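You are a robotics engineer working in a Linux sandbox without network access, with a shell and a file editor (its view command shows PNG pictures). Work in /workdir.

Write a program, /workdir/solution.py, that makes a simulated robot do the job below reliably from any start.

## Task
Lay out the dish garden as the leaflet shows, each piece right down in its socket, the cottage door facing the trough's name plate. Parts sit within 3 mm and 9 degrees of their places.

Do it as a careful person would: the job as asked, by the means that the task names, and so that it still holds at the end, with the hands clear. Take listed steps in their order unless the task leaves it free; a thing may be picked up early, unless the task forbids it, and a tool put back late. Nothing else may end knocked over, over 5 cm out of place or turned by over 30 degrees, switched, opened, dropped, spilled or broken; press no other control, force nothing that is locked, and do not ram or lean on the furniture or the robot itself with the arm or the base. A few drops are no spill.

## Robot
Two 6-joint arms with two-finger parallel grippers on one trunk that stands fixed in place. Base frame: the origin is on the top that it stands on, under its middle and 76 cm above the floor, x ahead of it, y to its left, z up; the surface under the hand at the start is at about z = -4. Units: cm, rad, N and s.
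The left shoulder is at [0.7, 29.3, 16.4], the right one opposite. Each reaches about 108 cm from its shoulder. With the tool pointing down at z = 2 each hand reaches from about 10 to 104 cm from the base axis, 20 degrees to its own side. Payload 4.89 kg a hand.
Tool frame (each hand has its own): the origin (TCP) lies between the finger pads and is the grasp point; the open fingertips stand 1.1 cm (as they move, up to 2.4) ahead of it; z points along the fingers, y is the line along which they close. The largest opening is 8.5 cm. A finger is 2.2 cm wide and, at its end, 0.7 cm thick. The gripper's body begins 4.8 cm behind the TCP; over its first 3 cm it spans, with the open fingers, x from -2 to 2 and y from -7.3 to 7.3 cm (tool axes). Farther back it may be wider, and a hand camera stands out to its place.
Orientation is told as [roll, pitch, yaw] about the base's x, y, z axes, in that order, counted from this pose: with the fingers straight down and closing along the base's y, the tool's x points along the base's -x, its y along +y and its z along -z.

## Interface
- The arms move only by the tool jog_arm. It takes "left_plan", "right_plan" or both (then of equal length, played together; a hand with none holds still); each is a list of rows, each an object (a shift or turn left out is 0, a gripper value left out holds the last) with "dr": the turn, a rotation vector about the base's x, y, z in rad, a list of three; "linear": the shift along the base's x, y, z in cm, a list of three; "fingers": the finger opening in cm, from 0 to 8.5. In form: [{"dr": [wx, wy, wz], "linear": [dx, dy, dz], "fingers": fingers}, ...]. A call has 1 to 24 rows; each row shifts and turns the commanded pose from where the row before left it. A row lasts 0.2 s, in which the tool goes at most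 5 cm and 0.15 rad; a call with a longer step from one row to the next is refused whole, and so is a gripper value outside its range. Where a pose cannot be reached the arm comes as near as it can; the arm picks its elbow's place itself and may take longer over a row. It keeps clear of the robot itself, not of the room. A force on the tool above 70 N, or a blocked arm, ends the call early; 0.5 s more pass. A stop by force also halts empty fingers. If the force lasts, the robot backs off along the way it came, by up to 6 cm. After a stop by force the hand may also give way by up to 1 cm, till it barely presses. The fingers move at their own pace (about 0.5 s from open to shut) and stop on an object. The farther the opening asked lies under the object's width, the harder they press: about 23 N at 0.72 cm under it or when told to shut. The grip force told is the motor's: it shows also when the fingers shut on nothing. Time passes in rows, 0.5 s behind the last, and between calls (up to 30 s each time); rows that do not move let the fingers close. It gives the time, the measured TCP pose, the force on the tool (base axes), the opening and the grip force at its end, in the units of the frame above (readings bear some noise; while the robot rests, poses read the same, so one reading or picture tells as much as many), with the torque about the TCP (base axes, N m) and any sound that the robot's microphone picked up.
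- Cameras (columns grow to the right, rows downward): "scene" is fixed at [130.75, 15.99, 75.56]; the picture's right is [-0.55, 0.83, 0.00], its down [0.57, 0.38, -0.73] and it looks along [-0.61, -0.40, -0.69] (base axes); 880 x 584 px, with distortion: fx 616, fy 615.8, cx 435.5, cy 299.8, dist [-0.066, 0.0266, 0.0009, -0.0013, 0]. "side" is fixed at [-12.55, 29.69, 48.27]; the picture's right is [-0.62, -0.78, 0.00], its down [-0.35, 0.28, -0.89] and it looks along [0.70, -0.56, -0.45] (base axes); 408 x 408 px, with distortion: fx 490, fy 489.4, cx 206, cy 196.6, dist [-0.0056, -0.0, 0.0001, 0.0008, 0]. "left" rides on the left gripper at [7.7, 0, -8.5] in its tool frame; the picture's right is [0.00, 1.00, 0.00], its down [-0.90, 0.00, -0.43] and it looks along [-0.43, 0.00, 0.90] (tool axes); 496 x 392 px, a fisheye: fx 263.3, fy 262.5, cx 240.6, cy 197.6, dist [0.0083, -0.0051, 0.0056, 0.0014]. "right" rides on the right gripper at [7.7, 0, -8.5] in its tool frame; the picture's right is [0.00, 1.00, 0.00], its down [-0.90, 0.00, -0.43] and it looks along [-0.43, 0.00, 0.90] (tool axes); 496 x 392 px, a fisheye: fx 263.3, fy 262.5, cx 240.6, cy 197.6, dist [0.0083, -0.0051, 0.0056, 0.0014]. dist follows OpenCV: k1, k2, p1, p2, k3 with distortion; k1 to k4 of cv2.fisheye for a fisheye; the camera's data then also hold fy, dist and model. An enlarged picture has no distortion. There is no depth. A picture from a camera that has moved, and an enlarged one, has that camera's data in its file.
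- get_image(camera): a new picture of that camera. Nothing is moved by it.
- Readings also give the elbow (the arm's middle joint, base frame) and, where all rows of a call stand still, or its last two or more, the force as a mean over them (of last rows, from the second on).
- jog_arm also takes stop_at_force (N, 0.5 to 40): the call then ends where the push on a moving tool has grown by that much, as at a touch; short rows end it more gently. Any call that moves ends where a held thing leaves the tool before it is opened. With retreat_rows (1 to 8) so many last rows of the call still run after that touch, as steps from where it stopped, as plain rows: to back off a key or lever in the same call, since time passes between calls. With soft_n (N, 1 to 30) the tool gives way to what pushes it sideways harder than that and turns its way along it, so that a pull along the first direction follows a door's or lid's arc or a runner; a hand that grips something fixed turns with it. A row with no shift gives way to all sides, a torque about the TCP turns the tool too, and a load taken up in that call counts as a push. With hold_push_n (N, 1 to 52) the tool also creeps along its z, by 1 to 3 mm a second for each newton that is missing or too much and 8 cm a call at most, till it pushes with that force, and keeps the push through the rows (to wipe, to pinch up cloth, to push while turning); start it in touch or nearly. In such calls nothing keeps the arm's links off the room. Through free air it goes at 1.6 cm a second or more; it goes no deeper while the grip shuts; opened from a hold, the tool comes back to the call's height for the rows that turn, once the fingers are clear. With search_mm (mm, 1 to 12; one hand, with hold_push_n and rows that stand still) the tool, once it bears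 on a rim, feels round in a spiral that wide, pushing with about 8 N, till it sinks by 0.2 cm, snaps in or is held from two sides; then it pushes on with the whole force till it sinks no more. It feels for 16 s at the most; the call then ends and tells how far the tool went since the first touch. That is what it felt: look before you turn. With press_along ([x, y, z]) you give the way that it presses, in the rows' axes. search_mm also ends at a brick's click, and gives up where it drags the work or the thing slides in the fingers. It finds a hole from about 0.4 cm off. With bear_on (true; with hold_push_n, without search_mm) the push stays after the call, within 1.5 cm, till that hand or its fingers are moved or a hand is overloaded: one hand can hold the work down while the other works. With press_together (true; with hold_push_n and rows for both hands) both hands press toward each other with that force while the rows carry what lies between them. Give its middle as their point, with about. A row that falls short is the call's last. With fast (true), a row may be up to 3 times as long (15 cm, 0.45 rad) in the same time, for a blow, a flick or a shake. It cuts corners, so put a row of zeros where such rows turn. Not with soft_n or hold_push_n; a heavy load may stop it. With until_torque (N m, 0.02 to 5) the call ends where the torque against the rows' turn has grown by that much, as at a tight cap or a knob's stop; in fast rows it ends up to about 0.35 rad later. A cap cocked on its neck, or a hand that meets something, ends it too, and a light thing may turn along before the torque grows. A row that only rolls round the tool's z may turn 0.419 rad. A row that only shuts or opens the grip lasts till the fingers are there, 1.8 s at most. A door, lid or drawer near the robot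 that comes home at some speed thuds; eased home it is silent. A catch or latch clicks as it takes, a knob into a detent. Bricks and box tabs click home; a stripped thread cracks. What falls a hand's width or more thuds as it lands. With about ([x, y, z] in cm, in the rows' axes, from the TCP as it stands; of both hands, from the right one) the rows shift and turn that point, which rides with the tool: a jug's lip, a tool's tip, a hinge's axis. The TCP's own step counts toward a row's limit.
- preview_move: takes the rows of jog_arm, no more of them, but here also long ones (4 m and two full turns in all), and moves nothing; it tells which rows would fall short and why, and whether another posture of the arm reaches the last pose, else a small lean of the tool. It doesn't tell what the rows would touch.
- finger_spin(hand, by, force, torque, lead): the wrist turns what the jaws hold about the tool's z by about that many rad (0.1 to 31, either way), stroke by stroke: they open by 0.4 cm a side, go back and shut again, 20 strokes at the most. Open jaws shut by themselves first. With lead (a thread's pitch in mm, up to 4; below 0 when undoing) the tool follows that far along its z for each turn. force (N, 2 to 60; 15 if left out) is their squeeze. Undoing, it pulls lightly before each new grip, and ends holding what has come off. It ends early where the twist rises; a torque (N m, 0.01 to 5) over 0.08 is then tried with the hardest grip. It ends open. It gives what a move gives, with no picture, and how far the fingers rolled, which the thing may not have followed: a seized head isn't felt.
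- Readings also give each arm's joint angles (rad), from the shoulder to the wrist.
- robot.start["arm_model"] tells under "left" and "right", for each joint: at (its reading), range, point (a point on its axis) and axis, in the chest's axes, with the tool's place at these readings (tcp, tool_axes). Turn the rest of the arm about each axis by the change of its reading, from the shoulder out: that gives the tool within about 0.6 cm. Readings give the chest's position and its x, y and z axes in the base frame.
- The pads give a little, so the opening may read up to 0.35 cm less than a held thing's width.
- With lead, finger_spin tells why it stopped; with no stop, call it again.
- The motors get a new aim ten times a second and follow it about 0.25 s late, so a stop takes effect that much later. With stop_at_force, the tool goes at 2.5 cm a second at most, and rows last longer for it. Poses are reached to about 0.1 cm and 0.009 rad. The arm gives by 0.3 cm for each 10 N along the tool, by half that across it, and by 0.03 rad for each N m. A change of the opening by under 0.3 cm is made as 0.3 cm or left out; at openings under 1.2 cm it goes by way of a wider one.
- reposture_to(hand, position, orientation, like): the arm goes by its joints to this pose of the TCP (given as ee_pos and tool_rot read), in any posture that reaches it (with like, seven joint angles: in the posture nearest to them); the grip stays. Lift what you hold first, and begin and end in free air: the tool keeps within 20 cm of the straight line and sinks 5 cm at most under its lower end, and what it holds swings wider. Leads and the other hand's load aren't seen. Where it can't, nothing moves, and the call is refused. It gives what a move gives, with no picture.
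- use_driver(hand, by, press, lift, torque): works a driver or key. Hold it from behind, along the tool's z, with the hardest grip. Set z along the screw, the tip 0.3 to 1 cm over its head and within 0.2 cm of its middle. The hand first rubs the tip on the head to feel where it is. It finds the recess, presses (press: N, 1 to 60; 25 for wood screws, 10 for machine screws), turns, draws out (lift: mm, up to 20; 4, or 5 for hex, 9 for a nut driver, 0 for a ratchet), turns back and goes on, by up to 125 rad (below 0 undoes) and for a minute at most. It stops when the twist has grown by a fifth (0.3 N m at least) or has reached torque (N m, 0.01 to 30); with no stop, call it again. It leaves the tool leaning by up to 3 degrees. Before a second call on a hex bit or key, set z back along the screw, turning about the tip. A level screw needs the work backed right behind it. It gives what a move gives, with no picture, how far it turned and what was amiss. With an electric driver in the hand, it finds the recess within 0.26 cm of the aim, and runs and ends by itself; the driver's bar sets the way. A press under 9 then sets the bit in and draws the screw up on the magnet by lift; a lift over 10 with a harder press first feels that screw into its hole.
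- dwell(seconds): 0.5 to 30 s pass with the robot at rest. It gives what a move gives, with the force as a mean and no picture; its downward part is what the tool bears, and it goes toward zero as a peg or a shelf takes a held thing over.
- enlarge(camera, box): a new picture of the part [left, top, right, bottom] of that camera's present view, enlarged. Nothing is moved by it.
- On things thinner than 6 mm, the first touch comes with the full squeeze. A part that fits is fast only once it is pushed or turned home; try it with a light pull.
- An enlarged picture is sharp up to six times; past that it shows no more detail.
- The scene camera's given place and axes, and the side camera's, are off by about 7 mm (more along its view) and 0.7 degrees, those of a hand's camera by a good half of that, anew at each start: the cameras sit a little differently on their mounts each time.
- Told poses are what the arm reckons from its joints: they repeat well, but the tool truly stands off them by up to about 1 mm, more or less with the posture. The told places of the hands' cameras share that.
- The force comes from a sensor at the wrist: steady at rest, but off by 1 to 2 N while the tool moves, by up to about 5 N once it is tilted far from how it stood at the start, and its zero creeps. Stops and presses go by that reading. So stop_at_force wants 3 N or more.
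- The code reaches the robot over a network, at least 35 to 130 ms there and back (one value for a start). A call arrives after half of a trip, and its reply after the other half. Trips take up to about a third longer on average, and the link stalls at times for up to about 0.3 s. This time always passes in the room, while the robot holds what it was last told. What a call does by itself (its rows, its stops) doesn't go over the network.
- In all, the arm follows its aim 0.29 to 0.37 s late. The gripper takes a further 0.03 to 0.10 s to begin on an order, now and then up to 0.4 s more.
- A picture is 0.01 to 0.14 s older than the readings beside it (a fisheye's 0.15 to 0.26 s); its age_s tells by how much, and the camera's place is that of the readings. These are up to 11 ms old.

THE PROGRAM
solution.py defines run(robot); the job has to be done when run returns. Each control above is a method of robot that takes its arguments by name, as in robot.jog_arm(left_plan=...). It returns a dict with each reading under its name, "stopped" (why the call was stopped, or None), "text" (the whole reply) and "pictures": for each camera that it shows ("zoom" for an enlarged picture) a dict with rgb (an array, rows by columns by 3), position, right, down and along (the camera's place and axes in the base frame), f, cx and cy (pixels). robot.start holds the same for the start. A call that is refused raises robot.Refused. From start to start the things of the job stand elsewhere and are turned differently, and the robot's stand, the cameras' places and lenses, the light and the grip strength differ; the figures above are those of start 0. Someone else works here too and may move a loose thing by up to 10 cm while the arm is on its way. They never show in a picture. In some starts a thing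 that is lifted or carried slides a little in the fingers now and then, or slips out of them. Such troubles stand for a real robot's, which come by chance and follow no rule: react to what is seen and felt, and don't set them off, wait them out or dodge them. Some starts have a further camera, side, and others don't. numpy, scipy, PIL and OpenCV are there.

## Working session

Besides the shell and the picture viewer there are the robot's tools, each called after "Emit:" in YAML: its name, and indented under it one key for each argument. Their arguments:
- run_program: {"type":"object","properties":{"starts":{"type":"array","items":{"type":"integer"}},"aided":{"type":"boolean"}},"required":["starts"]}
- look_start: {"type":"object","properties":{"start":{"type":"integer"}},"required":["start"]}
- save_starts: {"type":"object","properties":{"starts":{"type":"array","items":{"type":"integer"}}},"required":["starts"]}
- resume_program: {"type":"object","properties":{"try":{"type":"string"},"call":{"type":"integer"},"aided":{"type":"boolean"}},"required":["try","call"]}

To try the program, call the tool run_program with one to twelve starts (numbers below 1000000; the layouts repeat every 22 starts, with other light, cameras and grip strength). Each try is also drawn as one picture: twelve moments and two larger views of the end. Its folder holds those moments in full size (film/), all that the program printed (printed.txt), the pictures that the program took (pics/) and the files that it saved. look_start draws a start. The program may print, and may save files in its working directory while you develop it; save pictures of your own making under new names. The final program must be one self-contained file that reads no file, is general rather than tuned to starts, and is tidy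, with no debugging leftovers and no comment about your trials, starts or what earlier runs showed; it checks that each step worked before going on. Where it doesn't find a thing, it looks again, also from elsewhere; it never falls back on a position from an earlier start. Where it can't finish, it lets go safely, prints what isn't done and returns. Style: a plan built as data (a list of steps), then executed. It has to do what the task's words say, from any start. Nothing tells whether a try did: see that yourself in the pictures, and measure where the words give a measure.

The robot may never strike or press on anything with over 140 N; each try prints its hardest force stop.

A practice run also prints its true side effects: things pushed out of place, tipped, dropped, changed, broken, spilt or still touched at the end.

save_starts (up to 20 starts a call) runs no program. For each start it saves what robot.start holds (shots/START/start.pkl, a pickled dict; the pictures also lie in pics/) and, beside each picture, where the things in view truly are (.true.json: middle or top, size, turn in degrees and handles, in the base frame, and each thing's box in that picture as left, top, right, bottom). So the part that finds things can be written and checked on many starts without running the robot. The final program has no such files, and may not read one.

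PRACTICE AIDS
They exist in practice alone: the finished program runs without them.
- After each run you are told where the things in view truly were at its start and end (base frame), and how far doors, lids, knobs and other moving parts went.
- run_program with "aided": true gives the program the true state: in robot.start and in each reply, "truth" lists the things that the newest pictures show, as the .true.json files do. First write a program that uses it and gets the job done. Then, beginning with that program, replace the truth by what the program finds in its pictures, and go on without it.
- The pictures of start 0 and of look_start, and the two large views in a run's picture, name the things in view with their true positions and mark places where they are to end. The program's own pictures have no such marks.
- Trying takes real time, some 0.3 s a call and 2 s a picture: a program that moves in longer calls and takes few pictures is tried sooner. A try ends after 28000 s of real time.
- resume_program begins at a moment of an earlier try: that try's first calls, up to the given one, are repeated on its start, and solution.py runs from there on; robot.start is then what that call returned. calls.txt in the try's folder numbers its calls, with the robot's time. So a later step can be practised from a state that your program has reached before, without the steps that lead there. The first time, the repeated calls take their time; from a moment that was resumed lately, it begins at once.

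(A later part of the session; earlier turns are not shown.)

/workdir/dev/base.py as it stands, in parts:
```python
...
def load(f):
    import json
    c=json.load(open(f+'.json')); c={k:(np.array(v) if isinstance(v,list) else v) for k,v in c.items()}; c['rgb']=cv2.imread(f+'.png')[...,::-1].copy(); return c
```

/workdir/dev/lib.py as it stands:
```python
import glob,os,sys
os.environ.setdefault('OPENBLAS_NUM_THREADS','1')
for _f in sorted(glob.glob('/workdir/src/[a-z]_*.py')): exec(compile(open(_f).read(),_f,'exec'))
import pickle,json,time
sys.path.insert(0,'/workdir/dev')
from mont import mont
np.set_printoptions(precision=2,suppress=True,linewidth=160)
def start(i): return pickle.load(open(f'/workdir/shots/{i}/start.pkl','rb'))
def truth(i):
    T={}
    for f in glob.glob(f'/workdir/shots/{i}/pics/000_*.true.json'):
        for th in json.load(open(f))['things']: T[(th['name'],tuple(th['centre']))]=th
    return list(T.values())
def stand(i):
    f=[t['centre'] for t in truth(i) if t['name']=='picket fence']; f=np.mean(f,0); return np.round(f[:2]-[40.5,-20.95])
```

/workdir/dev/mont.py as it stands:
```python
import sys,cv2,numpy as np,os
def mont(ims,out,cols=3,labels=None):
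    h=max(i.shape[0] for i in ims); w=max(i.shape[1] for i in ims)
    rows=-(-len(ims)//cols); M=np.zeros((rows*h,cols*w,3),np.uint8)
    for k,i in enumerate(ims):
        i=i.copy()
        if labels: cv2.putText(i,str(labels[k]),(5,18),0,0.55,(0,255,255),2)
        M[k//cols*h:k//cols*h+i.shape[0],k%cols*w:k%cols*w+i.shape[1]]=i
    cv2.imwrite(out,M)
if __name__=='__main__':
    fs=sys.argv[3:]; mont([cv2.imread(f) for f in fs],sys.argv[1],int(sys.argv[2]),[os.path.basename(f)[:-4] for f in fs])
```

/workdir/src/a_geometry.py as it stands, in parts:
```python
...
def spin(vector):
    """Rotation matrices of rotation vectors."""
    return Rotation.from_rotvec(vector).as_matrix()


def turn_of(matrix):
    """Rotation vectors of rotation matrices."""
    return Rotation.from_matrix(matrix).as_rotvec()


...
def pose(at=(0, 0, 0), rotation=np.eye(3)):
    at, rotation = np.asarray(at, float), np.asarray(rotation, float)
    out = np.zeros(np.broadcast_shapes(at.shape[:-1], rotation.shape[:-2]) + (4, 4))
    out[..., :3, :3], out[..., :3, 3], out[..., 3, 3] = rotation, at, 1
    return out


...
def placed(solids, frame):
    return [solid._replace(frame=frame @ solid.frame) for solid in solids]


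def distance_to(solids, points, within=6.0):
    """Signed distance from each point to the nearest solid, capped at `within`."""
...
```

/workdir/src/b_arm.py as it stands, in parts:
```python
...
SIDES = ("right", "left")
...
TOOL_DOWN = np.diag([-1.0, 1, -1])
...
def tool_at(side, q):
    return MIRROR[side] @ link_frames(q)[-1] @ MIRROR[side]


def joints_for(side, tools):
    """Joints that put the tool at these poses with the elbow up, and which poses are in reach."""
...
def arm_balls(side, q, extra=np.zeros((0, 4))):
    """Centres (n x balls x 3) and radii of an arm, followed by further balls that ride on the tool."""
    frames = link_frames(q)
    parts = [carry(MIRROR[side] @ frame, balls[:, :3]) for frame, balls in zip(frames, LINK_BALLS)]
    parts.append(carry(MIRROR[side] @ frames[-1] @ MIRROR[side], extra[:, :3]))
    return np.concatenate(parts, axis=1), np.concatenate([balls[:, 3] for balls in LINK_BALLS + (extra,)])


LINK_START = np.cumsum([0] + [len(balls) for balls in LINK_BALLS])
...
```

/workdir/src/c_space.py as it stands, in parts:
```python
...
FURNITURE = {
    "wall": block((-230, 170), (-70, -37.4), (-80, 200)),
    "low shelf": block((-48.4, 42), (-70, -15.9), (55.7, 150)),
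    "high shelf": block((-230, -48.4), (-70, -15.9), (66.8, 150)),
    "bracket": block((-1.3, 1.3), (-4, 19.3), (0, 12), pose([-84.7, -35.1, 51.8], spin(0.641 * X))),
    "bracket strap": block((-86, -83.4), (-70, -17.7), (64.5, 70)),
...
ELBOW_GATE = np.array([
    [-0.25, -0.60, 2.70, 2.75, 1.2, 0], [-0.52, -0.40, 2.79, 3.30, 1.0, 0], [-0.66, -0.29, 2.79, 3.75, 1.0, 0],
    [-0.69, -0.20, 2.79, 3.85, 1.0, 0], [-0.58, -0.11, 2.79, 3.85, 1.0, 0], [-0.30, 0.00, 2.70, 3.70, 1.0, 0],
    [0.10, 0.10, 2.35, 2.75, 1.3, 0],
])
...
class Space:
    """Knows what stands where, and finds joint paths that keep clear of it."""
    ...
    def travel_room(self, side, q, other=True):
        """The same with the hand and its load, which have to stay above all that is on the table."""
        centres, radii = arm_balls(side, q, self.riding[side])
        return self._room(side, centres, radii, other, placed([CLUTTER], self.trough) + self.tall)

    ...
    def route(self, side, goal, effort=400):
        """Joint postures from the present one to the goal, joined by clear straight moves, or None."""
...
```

View /workdir/runs/006_start0/film.png

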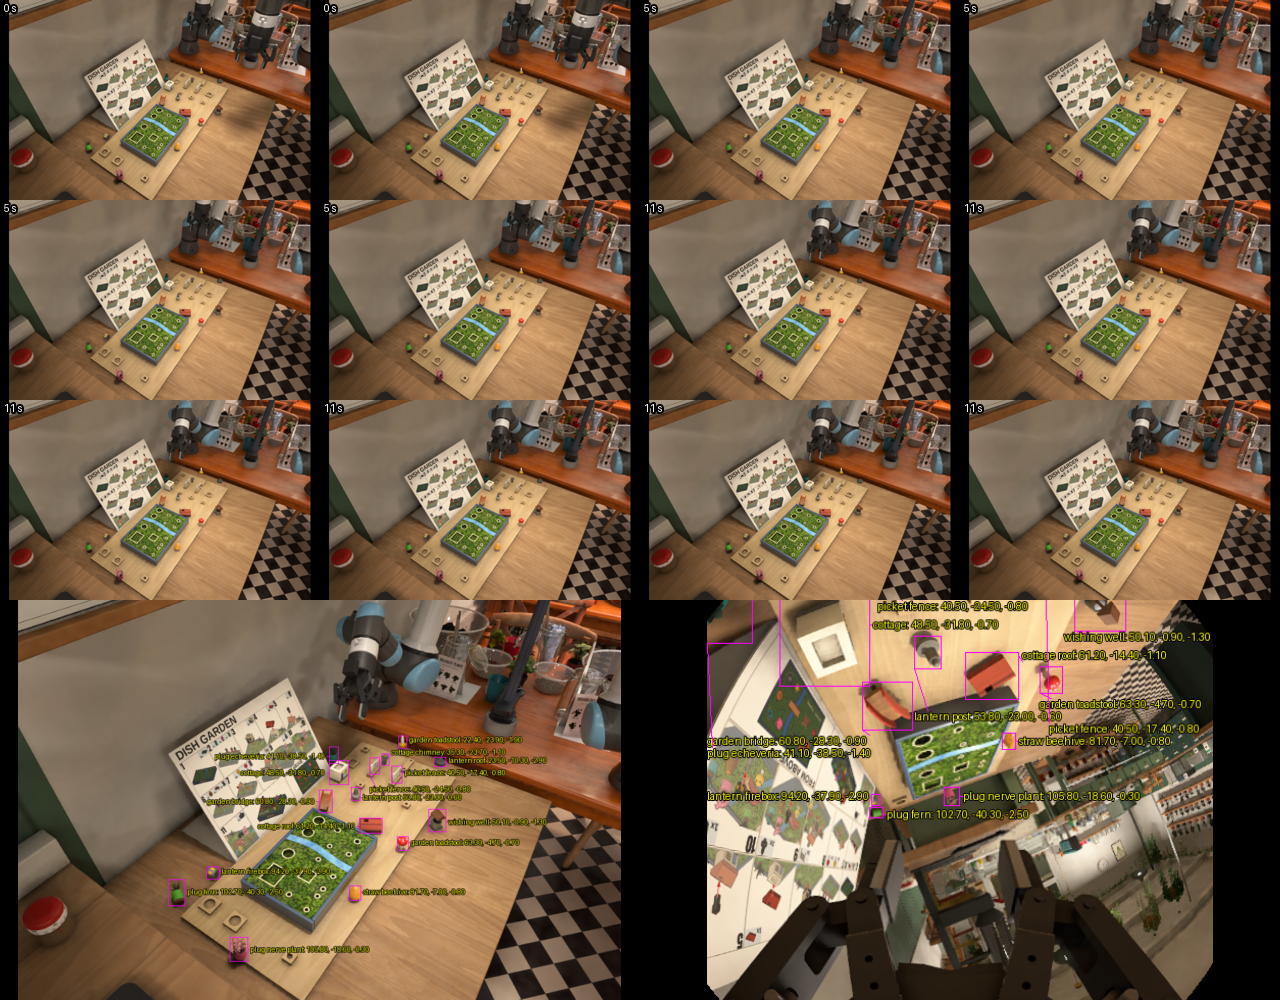

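View /workdir/runs/006_start17/film.png

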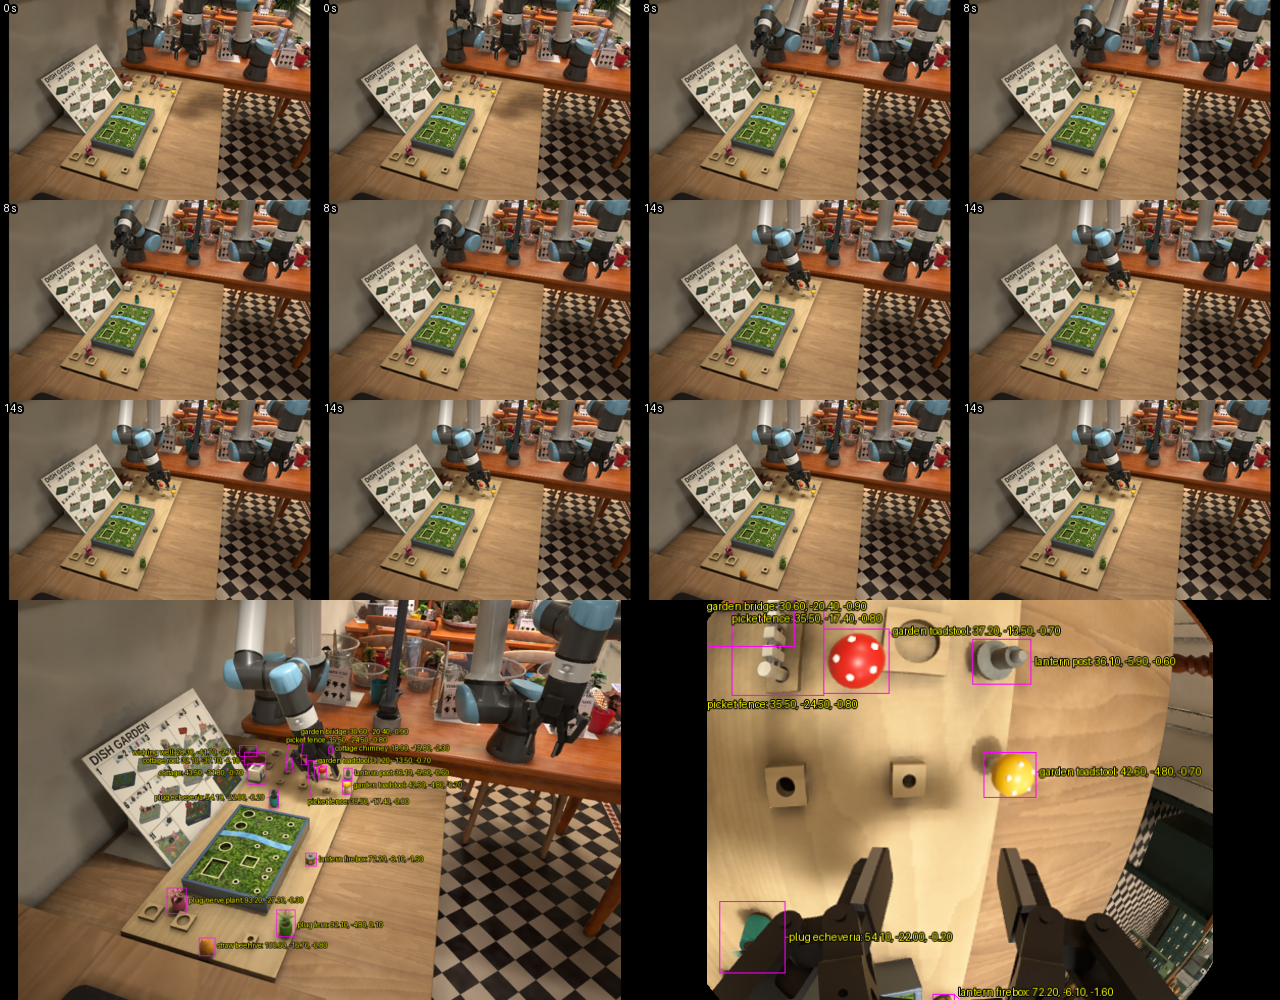

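```bash
cd /workdir; cat runs/006_start17/calls.txt | tail -5; cat runs/006_start17/printed.txt | tail -5; cat > solution.py <<'E'
def run(robot):
    s=robot.start
    print({k:v for k,v in s.items() if k.startswith('right') or 'leant' in k or k=='stopped'})
E
```

```text
19 4.7 s enlarge
20 4.8 s enlarge
21 8.0 s jog_arm
22 12.7 s jog_arm
23 14.4 s jog_arm
STOP None
STOP stopped in row 2 (right hand): the arm was blocked (forearm on something outside); the commanded pose is now the measured one
```

Emit:
resume_program:
  try: "006_start0"
  call: 22

```text
start 0: the program ran to its end; ended at 11 s after 0 calls; force stops 0; side effects: pressed on shelf with the arm or base; picture: runs/007_start0/film.png
truly, at the start (base frame, cm): cottage middle [48.5, -31.8, -0.7], turned -180.0 degrees; cottage roof middle [61.2, -14.4, -1.1], turned -57.0 degrees; cottage chimney middle [35.3, -23.7, -1.1], turned -9.0 degrees; plug fern middle [102.7, -40.3, -2.5], turned -37.0 degrees; garden toadstool middle [63.3, -4.7, -0.7], turned 103.0 degrees; picket fence middle [40.5, -24.5, -0.8], turned -180.0 degrees; wishing well middle [50.1, -0.9, -1.3], turned -122.0 degrees; plug nerve plant middle [105.8, -18.6, -0.3], turned 171.0 degrees; lantern post middle [53.8, -23.0, -0.6], turned -140.0 degrees; picket fence middle [40.5, -17.4, -0.8], turned 180.0 degrees; garden bridge middle [60.8, -28.3, -0.9], turned 23.0 degrees; lantern firebox middle [94.2, -37.9, -2.9], turned -175.0 degrees; garden toadstool middle [22.4, -23.9, -1.9], turned 147.0 degrees; plug echeveria middle [41.1, -38.5, -1.4], turned -36.0 degrees; lantern roof middle [23.5, -10.3, -2.9], turned 147.0 degrees; straw beehive middle [81.7, -7.0, -0.8], turned -170.0 degrees
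truly, at the end (base frame, cm): cottage middle [48.5, -31.8, -0.7], turned -180.0 degrees; cottage roof middle [61.2, -14.4, -1.1], turned -57.0 degrees; cottage chimney middle [35.3, -23.7, -1.1], turned -9.0 degrees; plug fern middle [102.7, -40.3, -2.5], turned -37.0 degrees; garden toadstool middle [63.3, -4.7, -0.7], turned 103.0 degrees; picket fence middle [40.5, -24.5, -0.8], turned -180.0 degrees; wishing well middle [50.1, -0.9, -1.3], turned -122.0 degrees; plug nerve plant middle [105.8, -18.6, -0.3], turned 171.0 degrees; lantern post middle [53.8, -23.0, -0.6], turned -140.0 degrees; picket fence middle [40.5, -17.4, -0.8], turned 180.0 degrees; garden bridge middle [60.8, -28.3, -0.9], turned 23.0 degrees; lantern firebox middle [94.2, -37.9, -2.9], turned -175.0 degrees; garden toadstool middle [22.4, -23.9, -1.9], turned 147.0 degrees; plug echeveria middle [41.1, -38.5, -1.4], turned -36.0 degrees; lantern roof middle [23.5, -10.3, -2.9], turned 147.0 degrees; straw beehive middle [81.7, -7.0, -0.8], turned -170.0 degrees
{'stopped': 'stopped in row 6 (right hand): the arm was blocked (forearm on something outside); the commanded pose is now the measured one', 'right_ee_pos': [47.5, -29.15, 19.49], 'right_tool_rot': [0.544, -0.782, -0.351], 'right_force': [0.9, -0.1, -0.4], 'right_moment': [-0.02, 0.07, 0.05], 'right_opening': 5.0, 'right_grasp_force': 0.1, 'right_joint angles': [-0.33, -0.283, 0.0, 2.73, 3.238, 1.042, 0.017], 'right_elbow': [-5.0, -37.52, 57.19], "right joints allow a turn about the tool's z of": [2.967, -2.967], 'the right forearm leant on something, up to 244 N': ''}
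```

Emit:
resume_program:
  try: "006_start17"
  call: 23

```text
start 17: the program ran to its end; ended at 14 s after 0 calls; force stops 0; side effects: none; picture: runs/008_start17/film.png
truly, at the start (base frame, cm): cottage middle [43.5, -31.8, -0.7], turned -180.0 degrees; cottage roof middle [33.1, -37.1, -2.1], turned -116.0 degrees; cottage chimney middle [18.9, -15.8, -2.3], turned -123.0 degrees; plug fern middle [92.1, -4.8, 0.1], turned 169.0 degrees; garden toadstool middle [37.2, -13.5, -0.7], turned 128.0 degrees; picket fence middle [35.5, -24.5, -0.8], turned -180.0 degrees; wishing well middle [28.3, -41.7, -2.7], turned 7.0 degrees; plug nerve plant middle [93.2, -27.2, -0.3], turned -91.0 degrees; lantern post middle [36.1, -5.9, -0.6], turned 125.0 degrees; picket fence middle [35.5, -17.4, -0.8], turned -180.0 degrees; garden bridge middle [30.6, -20.4, -0.9], turned -1.0 degrees; lantern firebox middle [72.2, -6.1, -1.6], turned 147.0 degrees; garden toadstool middle [42.6, -4.8, -0.7], turned 120.0 degrees; plug echeveria middle [54.1, -22.0, -0.2], turned -121.0 degrees; lantern roof middle [22.6, -22.7, -2.1], turned 158.0 degrees; straw beehive middle [100.6, -16.7, -0.8], turned -63.0 degrees
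truly, at the end (base frame, cm): cottage middle [43.5, -31.8, -0.7], turned -180.0 degrees; cottage roof middle [33.1, -37.1, -2.1], turned -116.0 degrees; cottage chimney middle [18.9, -15.8, -2.3], turned -123.0 degrees; plug fern middle [92.1, -4.8, 0.1], turned 169.0 degrees; garden toadstool middle [37.2, -13.5, -0.7], turned 128.0 degrees; picket fence middle [35.5, -24.5, -0.8], turned -180.0 degrees; wishing well middle [28.3, -41.7, -2.7], turned 7.0 degrees; plug nerve plant middle [93.2, -27.2, -0.3], turned -91.0 degrees; lantern post middle [36.1, -5.9, -0.6], turned 125.0 degrees; picket fence middle [35.5, -17.4, -0.8], turned -180.0 degrees; garden bridge middle [30.6, -20.4, -0.9], turned -1.0 degrees; lantern firebox middle [72.2, -6.1, -1.6], turned 147.0 degrees; garden toadstool middle [42.6, -4.8, -0.7], turned 120.0 degrees; plug echeveria middle [54.1, -22.0, -0.2], turned -121.0 degrees; lantern roof middle [22.6, -22.7, -2.1], turned 158.0 degrees; straw beehive middle [100.6, -16.7, -0.8], turned -63.0 degrees
{'stopped': 'stopped in row 2 (right hand): the arm was blocked (forearm on something outside); the commanded pose is now the measured one', 'right_ee_pos': [46.08, -10.38, 5.05], 'right_tool_rot': [0.365, 0.049, 0.101], 'right_force': [-0.1, 0.4, -0.9], 'right_moment': [-0.01, -0.03, 0.02], 'right_opening': 5.0, 'right_grasp_force': 0.0, 'right_joint angles': [0.22, 0.255, 0.0, 2.183, 2.435, 1.204, 0.127], 'right_elbow': [16.3, -38.99, 57.48], "right joints allow a turn about the tool's z of": [2.793, -3.142], 'the right forearm leant on something, up to 82 N': ''}
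```

```bash
cd /workdir; cat > dev/t9.py <<'E'
from lib import *
for i in (0,17):
    s=start(i); sp=Space(pose([*(stand(i)+[79.4,-18.9]),0]))
    for h in SIDES: sp.postures[h]=np.delete(s[h+'_joint angles'],2)
    sp.postures['left']=joints_for('left',pose([45,40,22],spin(-.5*Z)@TOOL_DOWN))[0][0]
    lift=sp.postures['right'][1]
    for k in sorted(range(len(ELBOW_GATE)),key=lambda k:abs(ELBOW_GATE[k,1]-lift)):
        p=sp.route('right',ELBOW_GATE[k],effort=30)
        if p: break
    print(i,k); 
    for q in p+list(ELBOW_GATE[k+1:]): print(q,tool_at('right',q)[0,:3,3],sp.travel_room('right',q))
for j in start(0)['arm_model']['right']['joints']: print(j)
sp=Space(pose([79.4,-18.9,0]));sp.postures['left']=joints_for('left',pose([45,40,22],spin(-.5*Z)@TOOL_DOWN))[0][0]
print(sp.travel_room('right',np.array([-0.33,-0.283,2.73,3.238,1.042,0.017])))
E
python3 dev/t9.py; grep -n "" runs/006_start0/printed.txt | head
```

```text
0 0
[ 0.09 -0.65  2.21  1.56  1.57  0.09] [ 28.33 -26.56  26.49] [2.]
[-0.25 -0.6   2.7   2.75  1.2   0.  ] [ 41.96 -28.3   19.79] [3.1]
[-0.52 -0.4   2.79  3.3   1.    0.  ] [ 47.3  -35.14  22.31] [2.66]
[-0.66 -0.29  2.79  3.75  1.    0.  ] [ 48.92 -41.8   28.8 ] [0.95]
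[-0.69 -0.2   2.79  3.85  1.    0.  ] [ 49.5  -43.57  27.97] [0.21]
[-0.58 -0.11  2.79  3.85  1.    0.  ] [ 50.16 -39.28  24.82] [0.78]
[-0.3  0.   2.7  3.7  1.   0. ] [ 51.36 -28.32  20.88] [1.]
[0.1  0.1  2.35 2.75 1.3  0.  ] [ 49.48 -17.66   9.18] [1.29]
17 0
[ 0.06 -0.68  2.13  1.45  1.57  0.05] [ 27.48 -27.33  29.81] [1.59]
[-0.25 -0.6   2.7   2.75  1.2   0.  ] [ 41.96 -28.3   19.79] [3.1]
[-0.52 -0.4   2.79  3.3   1.    0.  ] [ 47.3  -35.14  22.31] [2.66]
[-0.66 -0.29  2.79  3.75  1.    0.  ] [ 48.92 -41.8   28.8 ] [0.95]
[-0.69 -0.2   2.79  3.85  1.    0.  ] [ 49.5  -43.57  27.97] [0.21]
[-0.58 -0.11  2.79  3.85  1.    0.  ] [ 50.16 -39.28  24.82] [0.78]
[-0.3  0.   2.7  3.7  1.   0. ] [ 51.36 -28.32  20.88] [1.]
[0.1  0.1  2.35 2.75 1.3  0.  ] [ 49.48 -17.66   9.18] [1.29]
1:STOP stopped in row 6 (right hand): the arm was blocked (forearm on something outside); the commanded pose is now the measured oneTraceback (most recent call last):
  File "/workdir/dev/t9.py", line 12, in <module>
    for j in start(0)['arm_model']['right']['joints']: print(j)
             ~~~~~~~~~~~~~~~~~~~~~~~~~~~~~~^^^^^^^^^^
KeyError: 'joints'
```

```bash
cd /workdir; python3 - <<'E'
import pickle
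s=pickle.load(open('shots/0/start.pkl','rb'))
print(s['arm_model']['right'])
E
cat > dev/p1.py <<'E'
def run(robot):
    s=robot.start
    print({k:v for k,v in s.items() if k.startswith('right') or 'leant' in k or k in('stopped','text')})
    T=pose(s['right_ee_pos'],Rotation.from_euler('xyz',s['right_tool_rot']).as_matrix()@TOOL_DOWN)
    for q in ELBOW_GATE[:5]:
        t=tool_at('right',q)[0]
        r=robot.preview_move(right_plan=[{'linear':(t[:3,3]-T[:3,3]).tolist(),'dr':turn_of(t[:3,:3]@T[:3,:3].T).tolist()}])
        print(q,r['text'])
E
cat src/[a-c]_*.py dev/p1.py > solution.py
```

```text
{'at': [0.08814, -0.6463, 0.0, 2.20854, 1.56259, 1.57115, 0.08849], 'range': [[-2.96706, 2.96706], [-1.65806, 1.95477], [0.0, 0.0], [0.03491, 2.86234], [-1.15192, 4.76475], [-2.96706, 2.96706], [-3.05433, 3.05433]], 'point': [[6.0, -42.0, 0.0], [4.78, -28.25, 0.0], [4.78, -28.25, 0.0], [-19.56, -43.56, 33.93], [19.49, -40.1, 34.27], [18.37, -27.45, 34.27], [28.34, -26.58, 24.27]], 'axis': [[0.0, 0.0, 1.0], [-0.0881, 0.9961, 0.0], [0.0, 0.0, 0.0], [-0.0881, 0.9961, 0.0], [0.0881, -0.9961, 0.0], [-0.9961, -0.0881, -0.0003], [0.0003, -0.0003, -1.0]], 'slides': [False, False, False, False, False, False, False], 'tcp': [28.34, -26.58, 10.07], 'tool_axes': [[-1.0, 0.0002, -0.0003], [0.0002, 1.0, -0.0003], [0.0003, -0.0003, -1.0]]}
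```

Emit:
resume_program:
  try: "006_start0"
  call: 21

```text
start 0: the program ran to its end; ended at 9 s after 5 calls; force stops 0; side effects: none; picture: runs/009_start0/film.png
truly, at the start (base frame, cm): cottage middle [48.5, -31.8, -0.7], turned -180.0 degrees; cottage roof middle [61.2, -14.4, -1.1], turned -57.0 degrees; cottage chimney middle [35.3, -23.7, -1.1], turned -9.0 degrees; plug fern middle [102.7, -40.3, -2.5], turned -37.0 degrees; garden toadstool middle [63.3, -4.7, -0.7], turned 103.0 degrees; picket fence middle [40.5, -24.5, -0.8], turned -180.0 degrees; wishing well middle [50.1, -0.9, -1.3], turned -122.0 degrees; plug nerve plant middle [105.8, -18.6, -0.3], turned 171.0 degrees; lantern post middle [53.8, -23.0, -0.6], turned -140.0 degrees; picket fence middle [40.5, -17.4, -0.8], turned 180.0 degrees; garden bridge middle [60.8, -28.3, -0.9], turned 23.0 degrees; lantern firebox middle [94.2, -37.9, -2.9], turned -175.0 degrees; garden toadstool middle [22.4, -23.9, -1.9], turned 147.0 degrees; plug echeveria middle [41.1, -38.5, -1.4], turned -36.0 degrees; lantern roof middle [23.5, -10.3, -2.9], turned 147.0 degrees; straw beehive middle [81.7, -7.0, -0.8], turned -170.0 degrees
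truly, at the end (base frame, cm): cottage middle [48.5, -31.8, -0.7], turned -180.0 degrees; cottage roof middle [61.2, -14.4, -1.1], turned -57.0 degrees; cottage chimney middle [35.3, -23.7, -1.1], turned -9.0 degrees; plug fern middle [102.7, -40.3, -2.5], turned -37.0 degrees; garden toadstool middle [63.3, -4.7, -0.7], turned 103.0 degrees; picket fence middle [40.5, -24.5, -0.8], turned -180.0 degrees; wishing well middle [50.1, -0.9, -1.3], turned -122.0 degrees; plug nerve plant middle [105.8, -18.6, -0.3], turned 171.0 degrees; lantern post middle [53.8, -23.0, -0.6], turned -140.0 degrees; picket fence middle [40.5, -17.4, -0.8], turned 180.0 degrees; garden bridge middle [60.8, -28.3, -0.9], turned 23.0 degrees; lantern firebox middle [94.2, -37.9, -2.9], turned -175.0 degrees; garden toadstool middle [22.4, -23.9, -1.9], turned 147.0 degrees; plug echeveria middle [41.1, -38.5, -1.4], turned -36.0 degrees; lantern roof middle [23.5, -10.3, -2.9], turned 147.0 degrees; straw beehive middle [81.7, -7.0, -0.8], turned -170.0 degrees
left_moment: [0.01, -0.01, 0.01]\nleft_opening: 5.03\nleft_grasp_force: 0.1\nleft_joint angles: [-0.295, -0.257, 0.0, 2.122, 1.868, 1.576, -0.794]\nleft_elbow: [-4.11, 38.19, 57.49]\nright_ee_pos: [46.64, -33.83, 21.81]\nright_tool_rot: [0.527, -0.86, -0.465]\nright_force: [0.5, -0.4, 1.2]\nright_moment: [-0.04, 0.2, 0.05]\nright_opening: 5.0\nright_grasp_force: 0.1\nright_joint angles: [-0.469, -0.447, 0.0, 2.772, 3.185, 1.038, -0.003]\nright_elbow: [-10.0, -33.12, 54.69]\nright hand out of reach, approached as far as the arm can: row 12 (row 12: the arm would meet the robot's body; short by 1.6 cm and 0.052 rad)\nright joints allow a turn about the tool's z of: [2.967, -2.967]\nchest position: [0.0, -0.01, 16.41]\nchest axes: [[1.0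, 0.0, 0.0], [0.0, 1.0, 0.0], [0.0, 0.0, 1.0]]", 'right_ee_pos': [46.64, -33.83, 21.81], 'right_tool_rot': [0.527, -0.86, -0.465], 'right_force': [0.5, -0.4, 1.2], 'right_moment': [-0.04, 0.2, 0.05], 'right_opening': 5.0, 'right_grasp_force': 0.1, 'right_joint angles': [-0.469, -0.447, 0.0, 2.772, 3.185, 1.038, -0.003], 'right_elbow': [-10.0, -33.12, 54.69], 'right hand out of reach, approached as far as the arm can': "row 12 (row 12: the arm would meet the robot's body; short by 1.6 cm and 0.052 rad)", "right joints allow a turn about the tool's z of": [2.967, -2.967]}
[-0.25 -0.6   2.7   2.75  1.2   0.  ] every row is in reach
[-0.52 -0.4   2.79  3.3   1.    0.  ] right hand would fall short: row 1 (row 1: the arm would meet the robot's body; short by 1.5 cm and 0.052 rad; no clear posture reaches the last pose from here; it does with the tool turned by [-0.14, 0.087, -0.209] rad about the base axes)
[-0.66 -0.29  2.79  3.75  1.    0.  ] right hand would fall short: row 1 (row 1: the arm would meet the robot's body; short by 10.7 cm and 0.419 rad; no clear posture reaches the last pose from here; it does with the tool turned by [-0.07, 0.052, -0.244] rad about the base axes)
[-0.69 -0.2   2.79  3.85  1.    0.  ] right hand would fall short: row 1 (row 1: the arm would meet the robot's body; short by 11.8 cm and 0.436 rad; no clear posture reaches the last pose from here; it does with the tool turned by [-0.052, 0.052, -0.244] rad about the base axes)
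[-0.58 -0.11  2.79  3.85  1.    0.  ] right hand would fall short: row 1 (row 1: the arm would meet the robot's body; short by 7.0 cm and 0.314 rad; no clear posture reaches the last pose from here; it does with the tool turned by [-0.087, 0.052, -0.244] rad about the base axes)
```

```bash
cd /workdir; cat > dev/t9.py <<'E'
from lib import *
def gaps(q,st):
    T=pose([*(np.array(st)+[79.4,-18.9]),0]); c,r=arm_balls('right',np.array(q))
    out={}
    for n,s in FURNITURE.items():
        g=(distance_to(placed([s],T),c[:,3:],20)-r[3:])[0]
        if g.min()<4: out[n]=(round(float(g.min()),2),int(g.argmin())+3)
    return out
print(LINK_START)
print(gaps([-0.33,-0.283,2.73,3.238,1.042,0.017],(0,0)))
print(gaps([0.065,-0.471,2.131,1.66,1.569,0.07],(0,0)))
print(gaps([0.22,0.255,2.183,2.435,1.204,0.127],(-5,0)))
print(gaps([-0.469,-0.447,2.772,3.185,1.038,-0.003],(0,0)))
for i in range(40):
    q=np.delete(start(i)['right_joint angles'],2); print(i,stand(i),q[:3],gaps(q,stand(i)))
E
python3 dev/t9.py; ls v | head -80; ls runs/004_start0/pics runs/005_start0/pics | head -80
```

```text
[ 0  3 16 30 35 41]
{'high shelf': (3.68, 16), 'bracket': (-0.37, 16), 'bracket strap': (1.38, 16)}
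{'low shelf': (2.83, 27), 'bracket': (-0.2, 18)}
{'low shelf': (0.73, 19), 'high shelf': (3.36, 16)}
{'wall': (3.78, 27)}
0 [0. 0.] [ 0.09 -0.65  2.21] {'bracket': (2.7, 20)}
1 [-5. -5.] [-0.32 -0.41  2.18] {'low shelf': (1.58, 35)}
2 [0. 0.] [ 0.11 -0.62  2.09] {'bracket': (1.14, 20)}
3 [-5. -5.] [-0.35 -0.43  2.2 ] {'low shelf': (2.12, 35)}
4 [-5. -5.] [-0.11 -0.2   2.13] {'low shelf': (3.13, 24), 'high shelf': (2.83, 16), 'bracket': (3.18, 16), 'bracket strap': (3.48, 16)}
5 [-5. -5.] [-0.09 -0.81  2.13] {}
6 [0. 0.] [-0.21 -0.04  2.  ] {'wall': (1.09, 27), 'low shelf': (2.6, 24), 'high shelf': (1.8, 13), 'bracket': (2.65, 16)}
7 [-5. -5.] [-0.39 -0.76  2.25] {'low shelf': (-0.14, 35)}
8 [-5.  0.] [-0.05 -0.78  2.15] {'low shelf': (0.94, 35)}
9 [0. 0.] [-0.22  0.01  1.95] {'wall': (0.41, 27), 'low shelf': (1.63, 23), 'high shelf': (1.71, 13)}
10 [-5. -5.] [-0.14 -0.54  2.2 ] {'low shelf': (2.56, 29)}
11 [0. 0.] [-0.09 -0.5   2.14] {'low shelf': (0.21, 35), 'bracket': (1.47, 19)}
12 [-5. -5.] [ 0.01 -0.72  2.08] {}
13 [-5. -5.] [ 0.13 -0.6   2.21] {'low shelf': (3.02, 27), 'bracket': (3.88, 18)}
14 [0. 0.] [-0.27 -0.38  2.11] {'wall': (2.06, 27), 'low shelf': (-0.36, 35), 'bracket': (0.93, 17), 'bracket strap': (3.05, 16)}
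15 [-5. -5.] [-0.36 -0.17  2.05] {'wall': (2.67, 27), 'low shelf': (1.49, 24), 'high shelf': (2.65, 16)}
16 [-5. -5.] [-0.33 -0.4   2.26] {}
17 [-5.  0.] [ 0.06 -0.68  2.13] {'low shelf': (3.02, 35), 'bracket': (2.29, 19)}
18 [-5. -5.] [-0.53 -0.57  2.23] {'low shelf': (0.42, 35)}
19 [0. 0.] [ 0.04 -0.7   2.19] {'low shelf': (3.77, 35), 'bracket': (3.45, 21)}
20 [-5. -5.] [ 0.04 -0.68  2.06] {'low shelf': (3.72, 27)}
21 [-5. -5.] [-0.22 -0.3   2.2 ] {'high shelf': (3.97, 16), 'bracket': (2.66, 16), 'bracket strap': (2.69, 16)}
22 [0. 0.] [-0.06 -0.46  2.2 ] {'low shelf': (2.85, 35), 'bracket': (0.89, 18)}
23 [-5. -5.] [-0.35 -0.03  1.98] {'wall': (1.22, 27), 'low shelf': (0.45, 22), 'high shelf': (2.01, 16)}
24 [0. 0.] [ 0.11 -0.61  2.08] {'bracket': (0.89, 20)}
25 [-5. -5.] [-0.37 -0.45  2.18] {'low shelf': (0.68, 35)}
26 [-5. -5.] [-0.11 -0.22  2.09] {'low shelf': (1.89, 24), 'high shelf': (3.01, 16), 'bracket': (2.71, 16), 'bracket strap': (3.03, 16)}
27 [-5. -5.] [-0.21 -0.92  2.22] {}
28 [0. 0.] [ 0.12 -0.61  2.15] {'bracket': (1.57, 19)}
29 [-5. -5.] [ 0.04 -0.69  2.17] {}
30 [-5.  0.] [-0.45 -0.51  2.24] {'wall': (0.51, 27), 'low shelf': (1.97, 35)}
31 [0. 0.] [ 0.17 -0.55  2.13] {'bracket': (-0.07, 19)}
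32 [-5. -5.] [-0.29 -0.36  2.24] {'bracket': (3.79, 16), 'bracket strap': (3.62, 16)}
33 [0. 0.] [ 0.09 -0.65  2.18] {'bracket': (2.45, 20)}
34 [-5. -5.] [ 0.01 -0.73  2.19] {}
35 [-5. -5.] [-0.27 -0.66  2.19] {'low shelf': (0.61, 35)}
36 [0. 0.] [ 0.06 -0.68  2.19] {'bracket': (3.16, 20)}
37 [-5. -5.] [ 0.01 -0.4   2.15] {'low shelf': (2.34, 26), 'bracket': (1.6, 16), 'bracket strap': (3.01, 16)}
38 [-5. -5.] [ 0.03 -0.7   2.12] {}
39 [-5.  0.] [-0.25 -0.06  2.01] {'wall': (-0.14, 27), 'low shelf': (0.97, 23), 'high shelf': (1.86, 13)}
a.png
b.png
c.png
m0.png
m12.png
m18.png
m6.png
runs/004_start0/pics:
000_left.json
000_left.png
000_right.json
000_right.png
000_scene.json
000_scene.png
000_side.json
000_side.png
004_left.json
004_left.png
005_zoom.json
005_zoom.png
007_left.json
007_left.png
008_zoom.json
008_zoom.png
010_left.json
010_left.png
011_zoom.json
011_zoom.png
014_left.json
014_left.png
015_zoom.json
015_zoom.png
017_left.json
017_left.png
018_zoom.json
018_zoom.png
020_left.json
020_left.png
021_zoom.json
021_zoom.png
022_zoom.json
022_zoom.png
024_zoom.json
024_zoom.png
025_zoom.json
025_zoom.png
026_zoom.json
026_zoom.png
027_zoom.json
027_zoom.png

runs/005_start0/pics:
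000_left.json
000_left.png
000_right.json
000_right.png
000_scene.json
000_scene.png
000_side.json
000_side.png
005_left.json
005_left.png
006_zoom.json
006_zoom.png
010_zoom.json
010_zoom.png
013_zoom.json
013_zoom.png
014_zoom.json
014_zoom.png
018_zoom.json
018_zoom.png
019_zoom.json
019_zoom.png
023_zoom.json
023_zoom.png
026_left.json
026_left.png
027_zoom.json
027_zoom.png
028_zoom.json
028_zoom.png
032_left.json
032_left.png
033_zoom.json
033_zoom.png
034_zoom.json
```

```bash
cd /workdir; cat > dev/p1.py <<'E'
import re,time
def run(robot):
    s=robot.start; out=open('out.txt','w')
    T=pose(s['right_ee_pos'],Rotation.from_euler('xyz',s['right_tool_rot']).as_matrix()@TOOL_DOWN)
    q0=np.delete(s['right_joint angles'],2)
    def test(path):
        at=T; rows=[]
        for q in path:
            t=tool_at('right',q)[0]; rows.append({'linear':(t[:3,3]-at[:3,3]).tolist(),'dr':turn_of(t[:3,:3]@at[:3,:3].T).tolist()}); at=t
        return robot.preview_move(right_plan=rows)['text']
    for lean in (0.6,1.0,1.57):
      for pitch in (2.0,2.4,2.8,3.14,3.5,3.85,4.2,4.55):
        t0=time.time()
        a=np.array([-0.6,-0.25,2.4,pitch,lean,0.]); path=list(np.linspace(q0,a,7)[1:])
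        es=np.linspace(2.69,2.86,18)
        path+=[np.r_[a[:2],e,a[3:]] for e in es]
        tx=test(path); m=re.search(r'row[s]? (\d+)',tx)
        print(lean,pitch,'first bad',None if not m else (int(m[1]),round(es[max(int(m[1])-7,0)],2)),tx[:170],round(time.time()-t0,1),file=out,flush=True)
E
cat src/[a-c]_*.py dev/p1.py > solution.py
```

```text
(no output)
```

Emit:
run_program:
  starts: [0]

```text
start 0: the program ran to its end; ended at 3 s after 24 calls; force stops 0; side effects: none; picture: runs/010_start0/film.png
truly, at the start (base frame, cm): cottage middle [48.5, -31.8, -0.7], turned -180.0 degrees; cottage roof middle [61.2, -14.4, -1.1], turned -57.0 degrees; cottage chimney middle [35.3, -23.7, -1.1], turned -9.0 degrees; plug fern middle [102.7, -40.3, -2.5], turned -37.0 degrees; garden toadstool middle [63.3, -4.7, -0.7], turned 103.0 degrees; picket fence middle [40.5, -24.5, -0.8], turned -180.0 degrees; wishing well middle [50.1, -0.9, -1.3], turned -122.0 degrees; plug nerve plant middle [105.8, -18.6, -0.3], turned 171.0 degrees; lantern post middle [53.8, -23.0, -0.6], turned -140.0 degrees; picket fence middle [40.5, -17.4, -0.8], turned 180.0 degrees; garden bridge middle [60.8, -28.3, -0.9], turned 23.0 degrees; lantern firebox middle [94.2, -37.9, -2.9], turned -175.0 degrees; garden toadstool middle [22.4, -23.9, -1.9], turned 147.0 degrees; plug echeveria middle [41.1, -38.5, -1.4], turned -36.0 degrees; lantern roof middle [23.5, -10.3, -2.9], turned 147.0 degrees; straw beehive middle [81.7, -7.0, -0.8], turned -170.0 degrees
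truly, at the end (base frame, cm): cottage middle [48.5, -31.8, -0.7], turned -180.0 degrees; cottage roof middle [61.2, -14.4, -1.1], turned -57.0 degrees; cottage chimney middle [35.3, -23.7, -1.1], turned -9.0 degrees; plug fern middle [102.7, -40.3, -2.5], turned -37.0 degrees; garden toadstool middle [63.3, -4.7, -0.7], turned 103.0 degrees; picket fence middle [40.5, -24.5, -0.8], turned -180.0 degrees; wishing well middle [50.1, -0.9, -1.3], turned -122.0 degrees; plug nerve plant middle [105.8, -18.6, -0.3], turned 171.0 degrees; lantern post middle [53.8, -23.0, -0.6], turned -140.0 degrees; picket fence middle [40.5, -17.4, -0.8], turned 180.0 degrees; garden bridge middle [60.8, -28.3, -0.9], turned 23.0 degrees; lantern firebox middle [94.2, -37.9, -2.9], turned -175.0 degrees; garden toadstool middle [22.4, -23.9, -1.9], turned 147.0 degrees; plug echeveria middle [41.1, -38.5, -1.4], turned -36.0 degrees; lantern roof middle [23.5, -10.3, -2.9], turned 147.0 degrees; straw beehive middle [81.7, -7.0, -0.8], turned -170.0 degrees
```

```bash
cd /workdir; cat runs/010_start0/out.txt
```

```text
0.6 2.0 first bad (17, np.float64(2.79)) right hand would fall short: row 17, 18, 19, 20, 21, 22, 23, 24 (row 17: the arm would meet the robot's body; short by 0.5 cm and 0.0 rad; no clear posture reaches the la 0.6
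0.6 2.4 first bad (16, np.float64(2.78)) right hand would fall short: row 16, 17, 18, 19, 20, 21, 22, 23, 24 (row 16: the arm would meet the robot's body; short by 0.4 cm and 0.0 rad; no clear posture reaches th 0.6
0.6 2.8 first bad (17, np.float64(2.79)) right hand would fall short: row 17, 18, 19, 20, 21, 22, 23, 24 (row 17: the arm would meet the robot's body; short by 0.5 cm and 0.0 rad; no clear posture reaches the la 0.5
0.6 3.14 first bad (17, np.float64(2.79)) right hand would fall short: row 17, 18, 19, 20, 21, 22, 23, 24 (row 17: the arm would meet the robot's body; short by 0.5 cm and 0.0 rad; no clear posture reaches the la 0.6
0.6 3.5 first bad (17, np.float64(2.79)) right hand would fall short: row 17, 18, 19, 20, 21, 22, 23, 24 (row 17: the arm would meet the robot's body; short by 0.8 cm and 0.017 rad; no clear posture reaches the  0.6
0.6 3.85 first bad (17, np.float64(2.79)) right hand would fall short: row 17, 18, 19, 20, 21, 22, 23, 24 (row 17: the arm would meet the robot's body; short by 0.4 cm and 0.0 rad; no clear posture reaches the la 0.6
0.6 4.2 first bad (17, np.float64(2.79)) right hand would fall short: row 17, 18, 19, 20, 21, 22, 23, 24 (row 17: the arm would meet the robot's body; short by 0.4 cm and 0.0 rad; no clear posture reaches the la 0.6
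0.6 4.55 first bad (17, np.float64(2.79)) right hand would fall short: row 17, 18, 19, 20, 21, 22, 23, 24 (row 17: the arm would meet the robot's body; short by 0.3 cm and 0.0 rad; no clear posture reaches the la 0.6
1.0 2.0 first bad (17, np.float64(2.79)) right hand would fall short: row 17, 18, 19, 20, 21, 22, 23, 24 (row 17: the arm would meet the robot's body; short by 0.5 cm and 0.0 rad; no clear posture reaches the la 0.6
1.0 2.4 first bad (16, np.float64(2.78)) right hand would fall short: row 16, 17, 18, 19, 20, 21, 22, 23, 24 (row 16: the arm would meet the robot's body; short by 0.5 cm and 0.0 rad; no clear posture reaches th 0.7
1.0 2.8 first bad (17, np.float64(2.79)) right hand would fall short: row 17, 18, 19, 20, 21, 22, 23, 24 (row 17: the arm would meet the robot's body; short by 0.5 cm and 0.0 rad; no clear posture reaches the la 0.6
1.0 3.14 first bad (17, np.float64(2.79)) right hand would fall short: row 17, 18, 19, 20, 21, 22, 23, 24 (row 17: the arm would meet the robot's body; short by 0.5 cm and 0.0 rad; no clear posture reaches the la 0.7
1.0 3.5 first bad (17, np.float64(2.79)) right hand would fall short: row 17, 18, 19, 20, 21, 22, 23, 24 (row 17: the arm would meet the robot's body; short by 0.9 cm and 0.017 rad; no clear posture reaches the  0.6
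1.0 3.85 first bad (17, np.float64(2.79)) right hand would fall short: row 17, 18, 19, 20, 21, 22, 23, 24 (row 17: the arm would meet the robot's body; short by 0.4 cm and 0.0 rad; no clear posture reaches the la 0.7
1.0 4.2 first bad (17, np.float64(2.79)) right hand would fall short: row 17, 18, 19, 20, 21, 22, 23, 24 (row 17: the arm would meet the robot's body; short by 0.3 cm and 0.0 rad; another posture of the arm reac 0.6
1.0 4.55 first bad (17, np.float64(2.79)) right hand would fall short: row 17, 18, 19, 20, 21, 22, 23, 24 (row 17: the arm would meet the robot's body; short by 0.3 cm and 0.0 rad; no clear posture reaches the la 0.7
1.57 2.0 first bad (9, np.float64(2.71)) right hand would fall short: row 9, 10, 11, 12, 13, 14, 15, 16, 17, 18, 19, 20, 21, 22, 23, 24 (row 9: the arm would meet the robot's body; short by 0.4 cm and 0.0 rad; n 0.8
1.57 2.4 first bad (16, np.float64(2.78)) right hand would fall short: row 16, 17, 18, 19, 20, 21, 22, 23, 24 (row 16: the arm would meet the robot's body; short by 0.4 cm and 0.0 rad; no clear posture reaches th 0.6
1.57 2.8 first bad (17, np.float64(2.79)) right hand would fall short: row 17, 18, 19, 20, 21, 22, 23, 24 (row 17: the arm would meet the robot's body; short by 0.6 cm and 0.0 rad; no clear posture reaches the la 0.6
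1.57 3.14 first bad (17, np.float64(2.79)) right hand would fall short: row 17, 18, 19, 20, 21, 22, 23, 24 (row 17: the arm would meet the robot's body; short by 0.6 cm and 0.0 rad; no clear posture reaches the la 0.6
1.57 3.5 first bad (17, np.float64(2.79)) right hand would fall short: row 17, 18, 19, 20, 21, 22, 23, 24 (row 17: the arm would meet the robot's body; short by 0.8 cm and 0.017 rad; no clear posture reaches the  0.6
1.57 3.85 first bad (17, np.float64(2.79)) right hand would fall short: row 17, 18, 19, 20, 21, 22, 23, 24 (row 17: the arm would meet the robot's body; short by 0.4 cm and 0.0 rad; no clear posture reaches the la 0.6
1.57 4.2 first bad (17, np.float64(2.79)) right hand would fall short: row 17, 18, 19, 20, 21, 22, 23, 24 (row 17: the arm would meet the robot's body; short by 0.4 cm and 0.0 rad; no clear posture reaches the la 0.7
1.57 4.55 first bad (17, np.float64(2.79)) right hand would fall short: row 17, 18, 19, 20, 21, 22, 23, 24 (row 17: the arm would meet the robot's body; short by 0.4 cm and 0.0 rad; no clear posture reaches the la 0.7
```

```bash
cd /workdir; cat > dev/t9.py <<'E'
from lib import *
T=pose([79.4,-18.9,0])
def g(q,names,sl):
    c,r=arm_balls('right',np.array(q))
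    return (distance_to(placed([FURNITURE[n] for n in names],T),c[:,sl],20)-r[sl]).min(1)
pans=np.arange(-1.2,0.31,0.1)
print('pan  ',' '.join(f'{p:9.1f}' for p in pans))
for lift in np.arange(-0.5,0.11,0.05):
    q=np.array([[p,lift,2.765,3.85,1.0,0] for p in pans])
    a=g(q,['bracket','bracket strap','high shelf'],slice(3,30)); b=g(q,['wall'],slice(3,30))
    print(f'{lift:5.2f}',' '.join(f'{x:4.1f}/{y:4.1f}' for x,y in zip(a,b)))
E
python3 dev/t9.py; python3 dev/mont.py v/a.png 3 runs/004_start0/pics/0{05,08,11,15,18,21}_zoom.png
```

```text
pan        -1.2      -1.1      -1.0      -0.9      -0.8      -0.7      -0.6      -0.5      -0.4      -0.3      -0.2      -0.1       0.0       0.1       0.2       0.3
-0.50 11.9/ 0.3 11.1/ 0.5 10.3/ 0.8  9.5/ 1.2  8.7/ 1.8  7.9/ 2.3  7.4/ 3.0  6.9/ 3.7  6.4/ 4.5  5.8/ 5.4  5.1/ 6.3  4.3/ 7.2  3.5/ 8.2  2.7/ 7.1  1.7/ 5.0  0.7/ 3.0
-0.45 10.0/-0.3  9.3/-0.0  8.5/ 0.3  7.8/ 0.8  7.0/ 1.3  6.2/ 2.0  5.6/ 2.7  5.1/ 3.5  4.5/ 4.3  3.9/ 5.2  3.3/ 6.2  2.7/ 7.2  2.0/ 8.2  1.1/ 7.3  0.2/ 5.4 -0.7/ 3.6
-0.40  8.2/-0.8  7.6/-0.6  6.8/-0.2  6.1/ 0.3  5.4/ 0.9  4.8/ 1.6  4.1/ 2.3  3.5/ 3.2  2.8/ 4.1  2.2/ 5.1  1.5/ 6.1  0.8/ 7.1  0.2/ 8.2 -0.6/ 7.4 -1.3/ 5.8 -2.1/ 4.2
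-0.35  6.5/-1.3  6.2/-1.0  5.3/-0.6  4.6/-0.1  4.0/ 0.5  3.4/ 1.2  2.9/ 2.0  2.2/ 2.9  1.4/ 3.9  0.7/ 4.9 -0.0/ 6.0 -0.7/ 7.1 -1.5/ 8.2 -2.2/ 7.6 -3.0/ 6.2 -3.8/ 4.8
-0.30  5.0/-1.8  4.8/-1.5  4.2/-1.1  3.4/-0.5  2.8/ 0.1  2.3/ 0.9  1.7/ 1.7  1.1/ 2.7  0.4/ 3.7 -0.3/ 4.7 -1.0/ 5.9 -1.7/ 7.0 -2.5/ 8.2 -3.2/ 7.8 -4.0/ 6.6 -4.7/ 5.4
-0.25  3.7/-2.3  3.6/-1.9  3.4/-1.5  2.7/-0.9  2.1/-0.2  1.4/ 0.6  0.8/ 1.5  0.1/ 2.4 -0.5/ 3.5 -1.1/ 4.6 -1.7/ 5.8 -2.3/ 7.0 -2.9/ 8.2 -3.6/ 8.0 -4.2/ 7.0 -4.8/ 6.0
-0.20  2.9/-2.7  2.9/-2.3  2.8/-1.9  2.4/-1.2  1.7/-0.5  1.1/ 0.3  0.5/ 1.2 -0.2/ 2.2 -0.7/ 3.3 -1.3/ 4.5 -1.9/ 5.7 -2.4/ 6.9 -2.9/ 8.2 -3.3/ 8.3 -3.7/ 7.4 -3.9/ 6.6
-0.15  2.3/-3.1  2.4/-2.7  2.5/-2.2  2.4/-1.6  1.9/-0.8  1.4/ 0.0  0.8/ 1.0  0.4/ 2.0 -0.1/ 3.1 -0.6/ 4.3 -1.0/ 5.6 -1.3/ 6.9 -1.6/ 8.2 -1.8/ 8.5 -2.0/ 7.8 -2.0/ 7.2
-0.10  1.9/-3.5  1.9/-3.1  1.9/-2.5  2.0/-1.9  2.0/-1.1  2.1/-0.2  1.8/ 0.8  1.5/ 1.8  1.1/ 3.0  0.9/ 4.2  0.6/ 5.5  0.4/ 6.8  0.2/ 8.2  0.1/ 8.7  0.0/ 8.2 -0.0/ 7.8
-0.05  1.7/-3.8  1.7/-3.4  1.7/-2.8  1.7/-2.2  1.7/-1.4  1.7/-0.5  1.8/ 0.6  1.8/ 1.7  1.8/ 2.9  1.8/ 4.1  1.8/ 5.4  1.8/ 6.8  1.8/ 8.2  1.8/ 8.9  1.7/ 8.7  1.7/ 8.4
-0.00  1.7/-4.1  1.7/-3.7  1.7/-3.1  1.7/-2.4  1.7/-1.6  1.7/-0.7  1.7/ 0.4  1.7/ 1.5  1.7/ 2.7  1.7/ 4.0  1.7/ 5.4  1.7/ 6.8  1.7/ 8.2  1.7/ 9.1  1.7/ 9.1  1.7/ 9.1
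 0.05  1.7/-4.4  1.7/-3.9  1.7/-3.3  1.7/-2.6  1.7/-1.8  1.7/-0.8  1.7/ 0.2  1.7/ 1.4  1.7/ 2.6  1.7/ 3.9  1.7/ 5.3  1.8/ 6.7  1.8/ 8.2  1.8/ 9.3  1.8/ 9.5  1.8/ 9.7
 0.10  1.9/-4.6  1.9/-4.1  1.9/-3.6  1.9/-2.8  1.9/-2.0  1.9/-1.0  1.9/ 0.1  1.9/ 1.3  1.9/ 2.5  1.9/ 3.9  1.9/ 5.3  1.9/ 6.7  1.9/ 8.2  2.0/ 9.5  2.0/ 9.9  2.1/10.3
```

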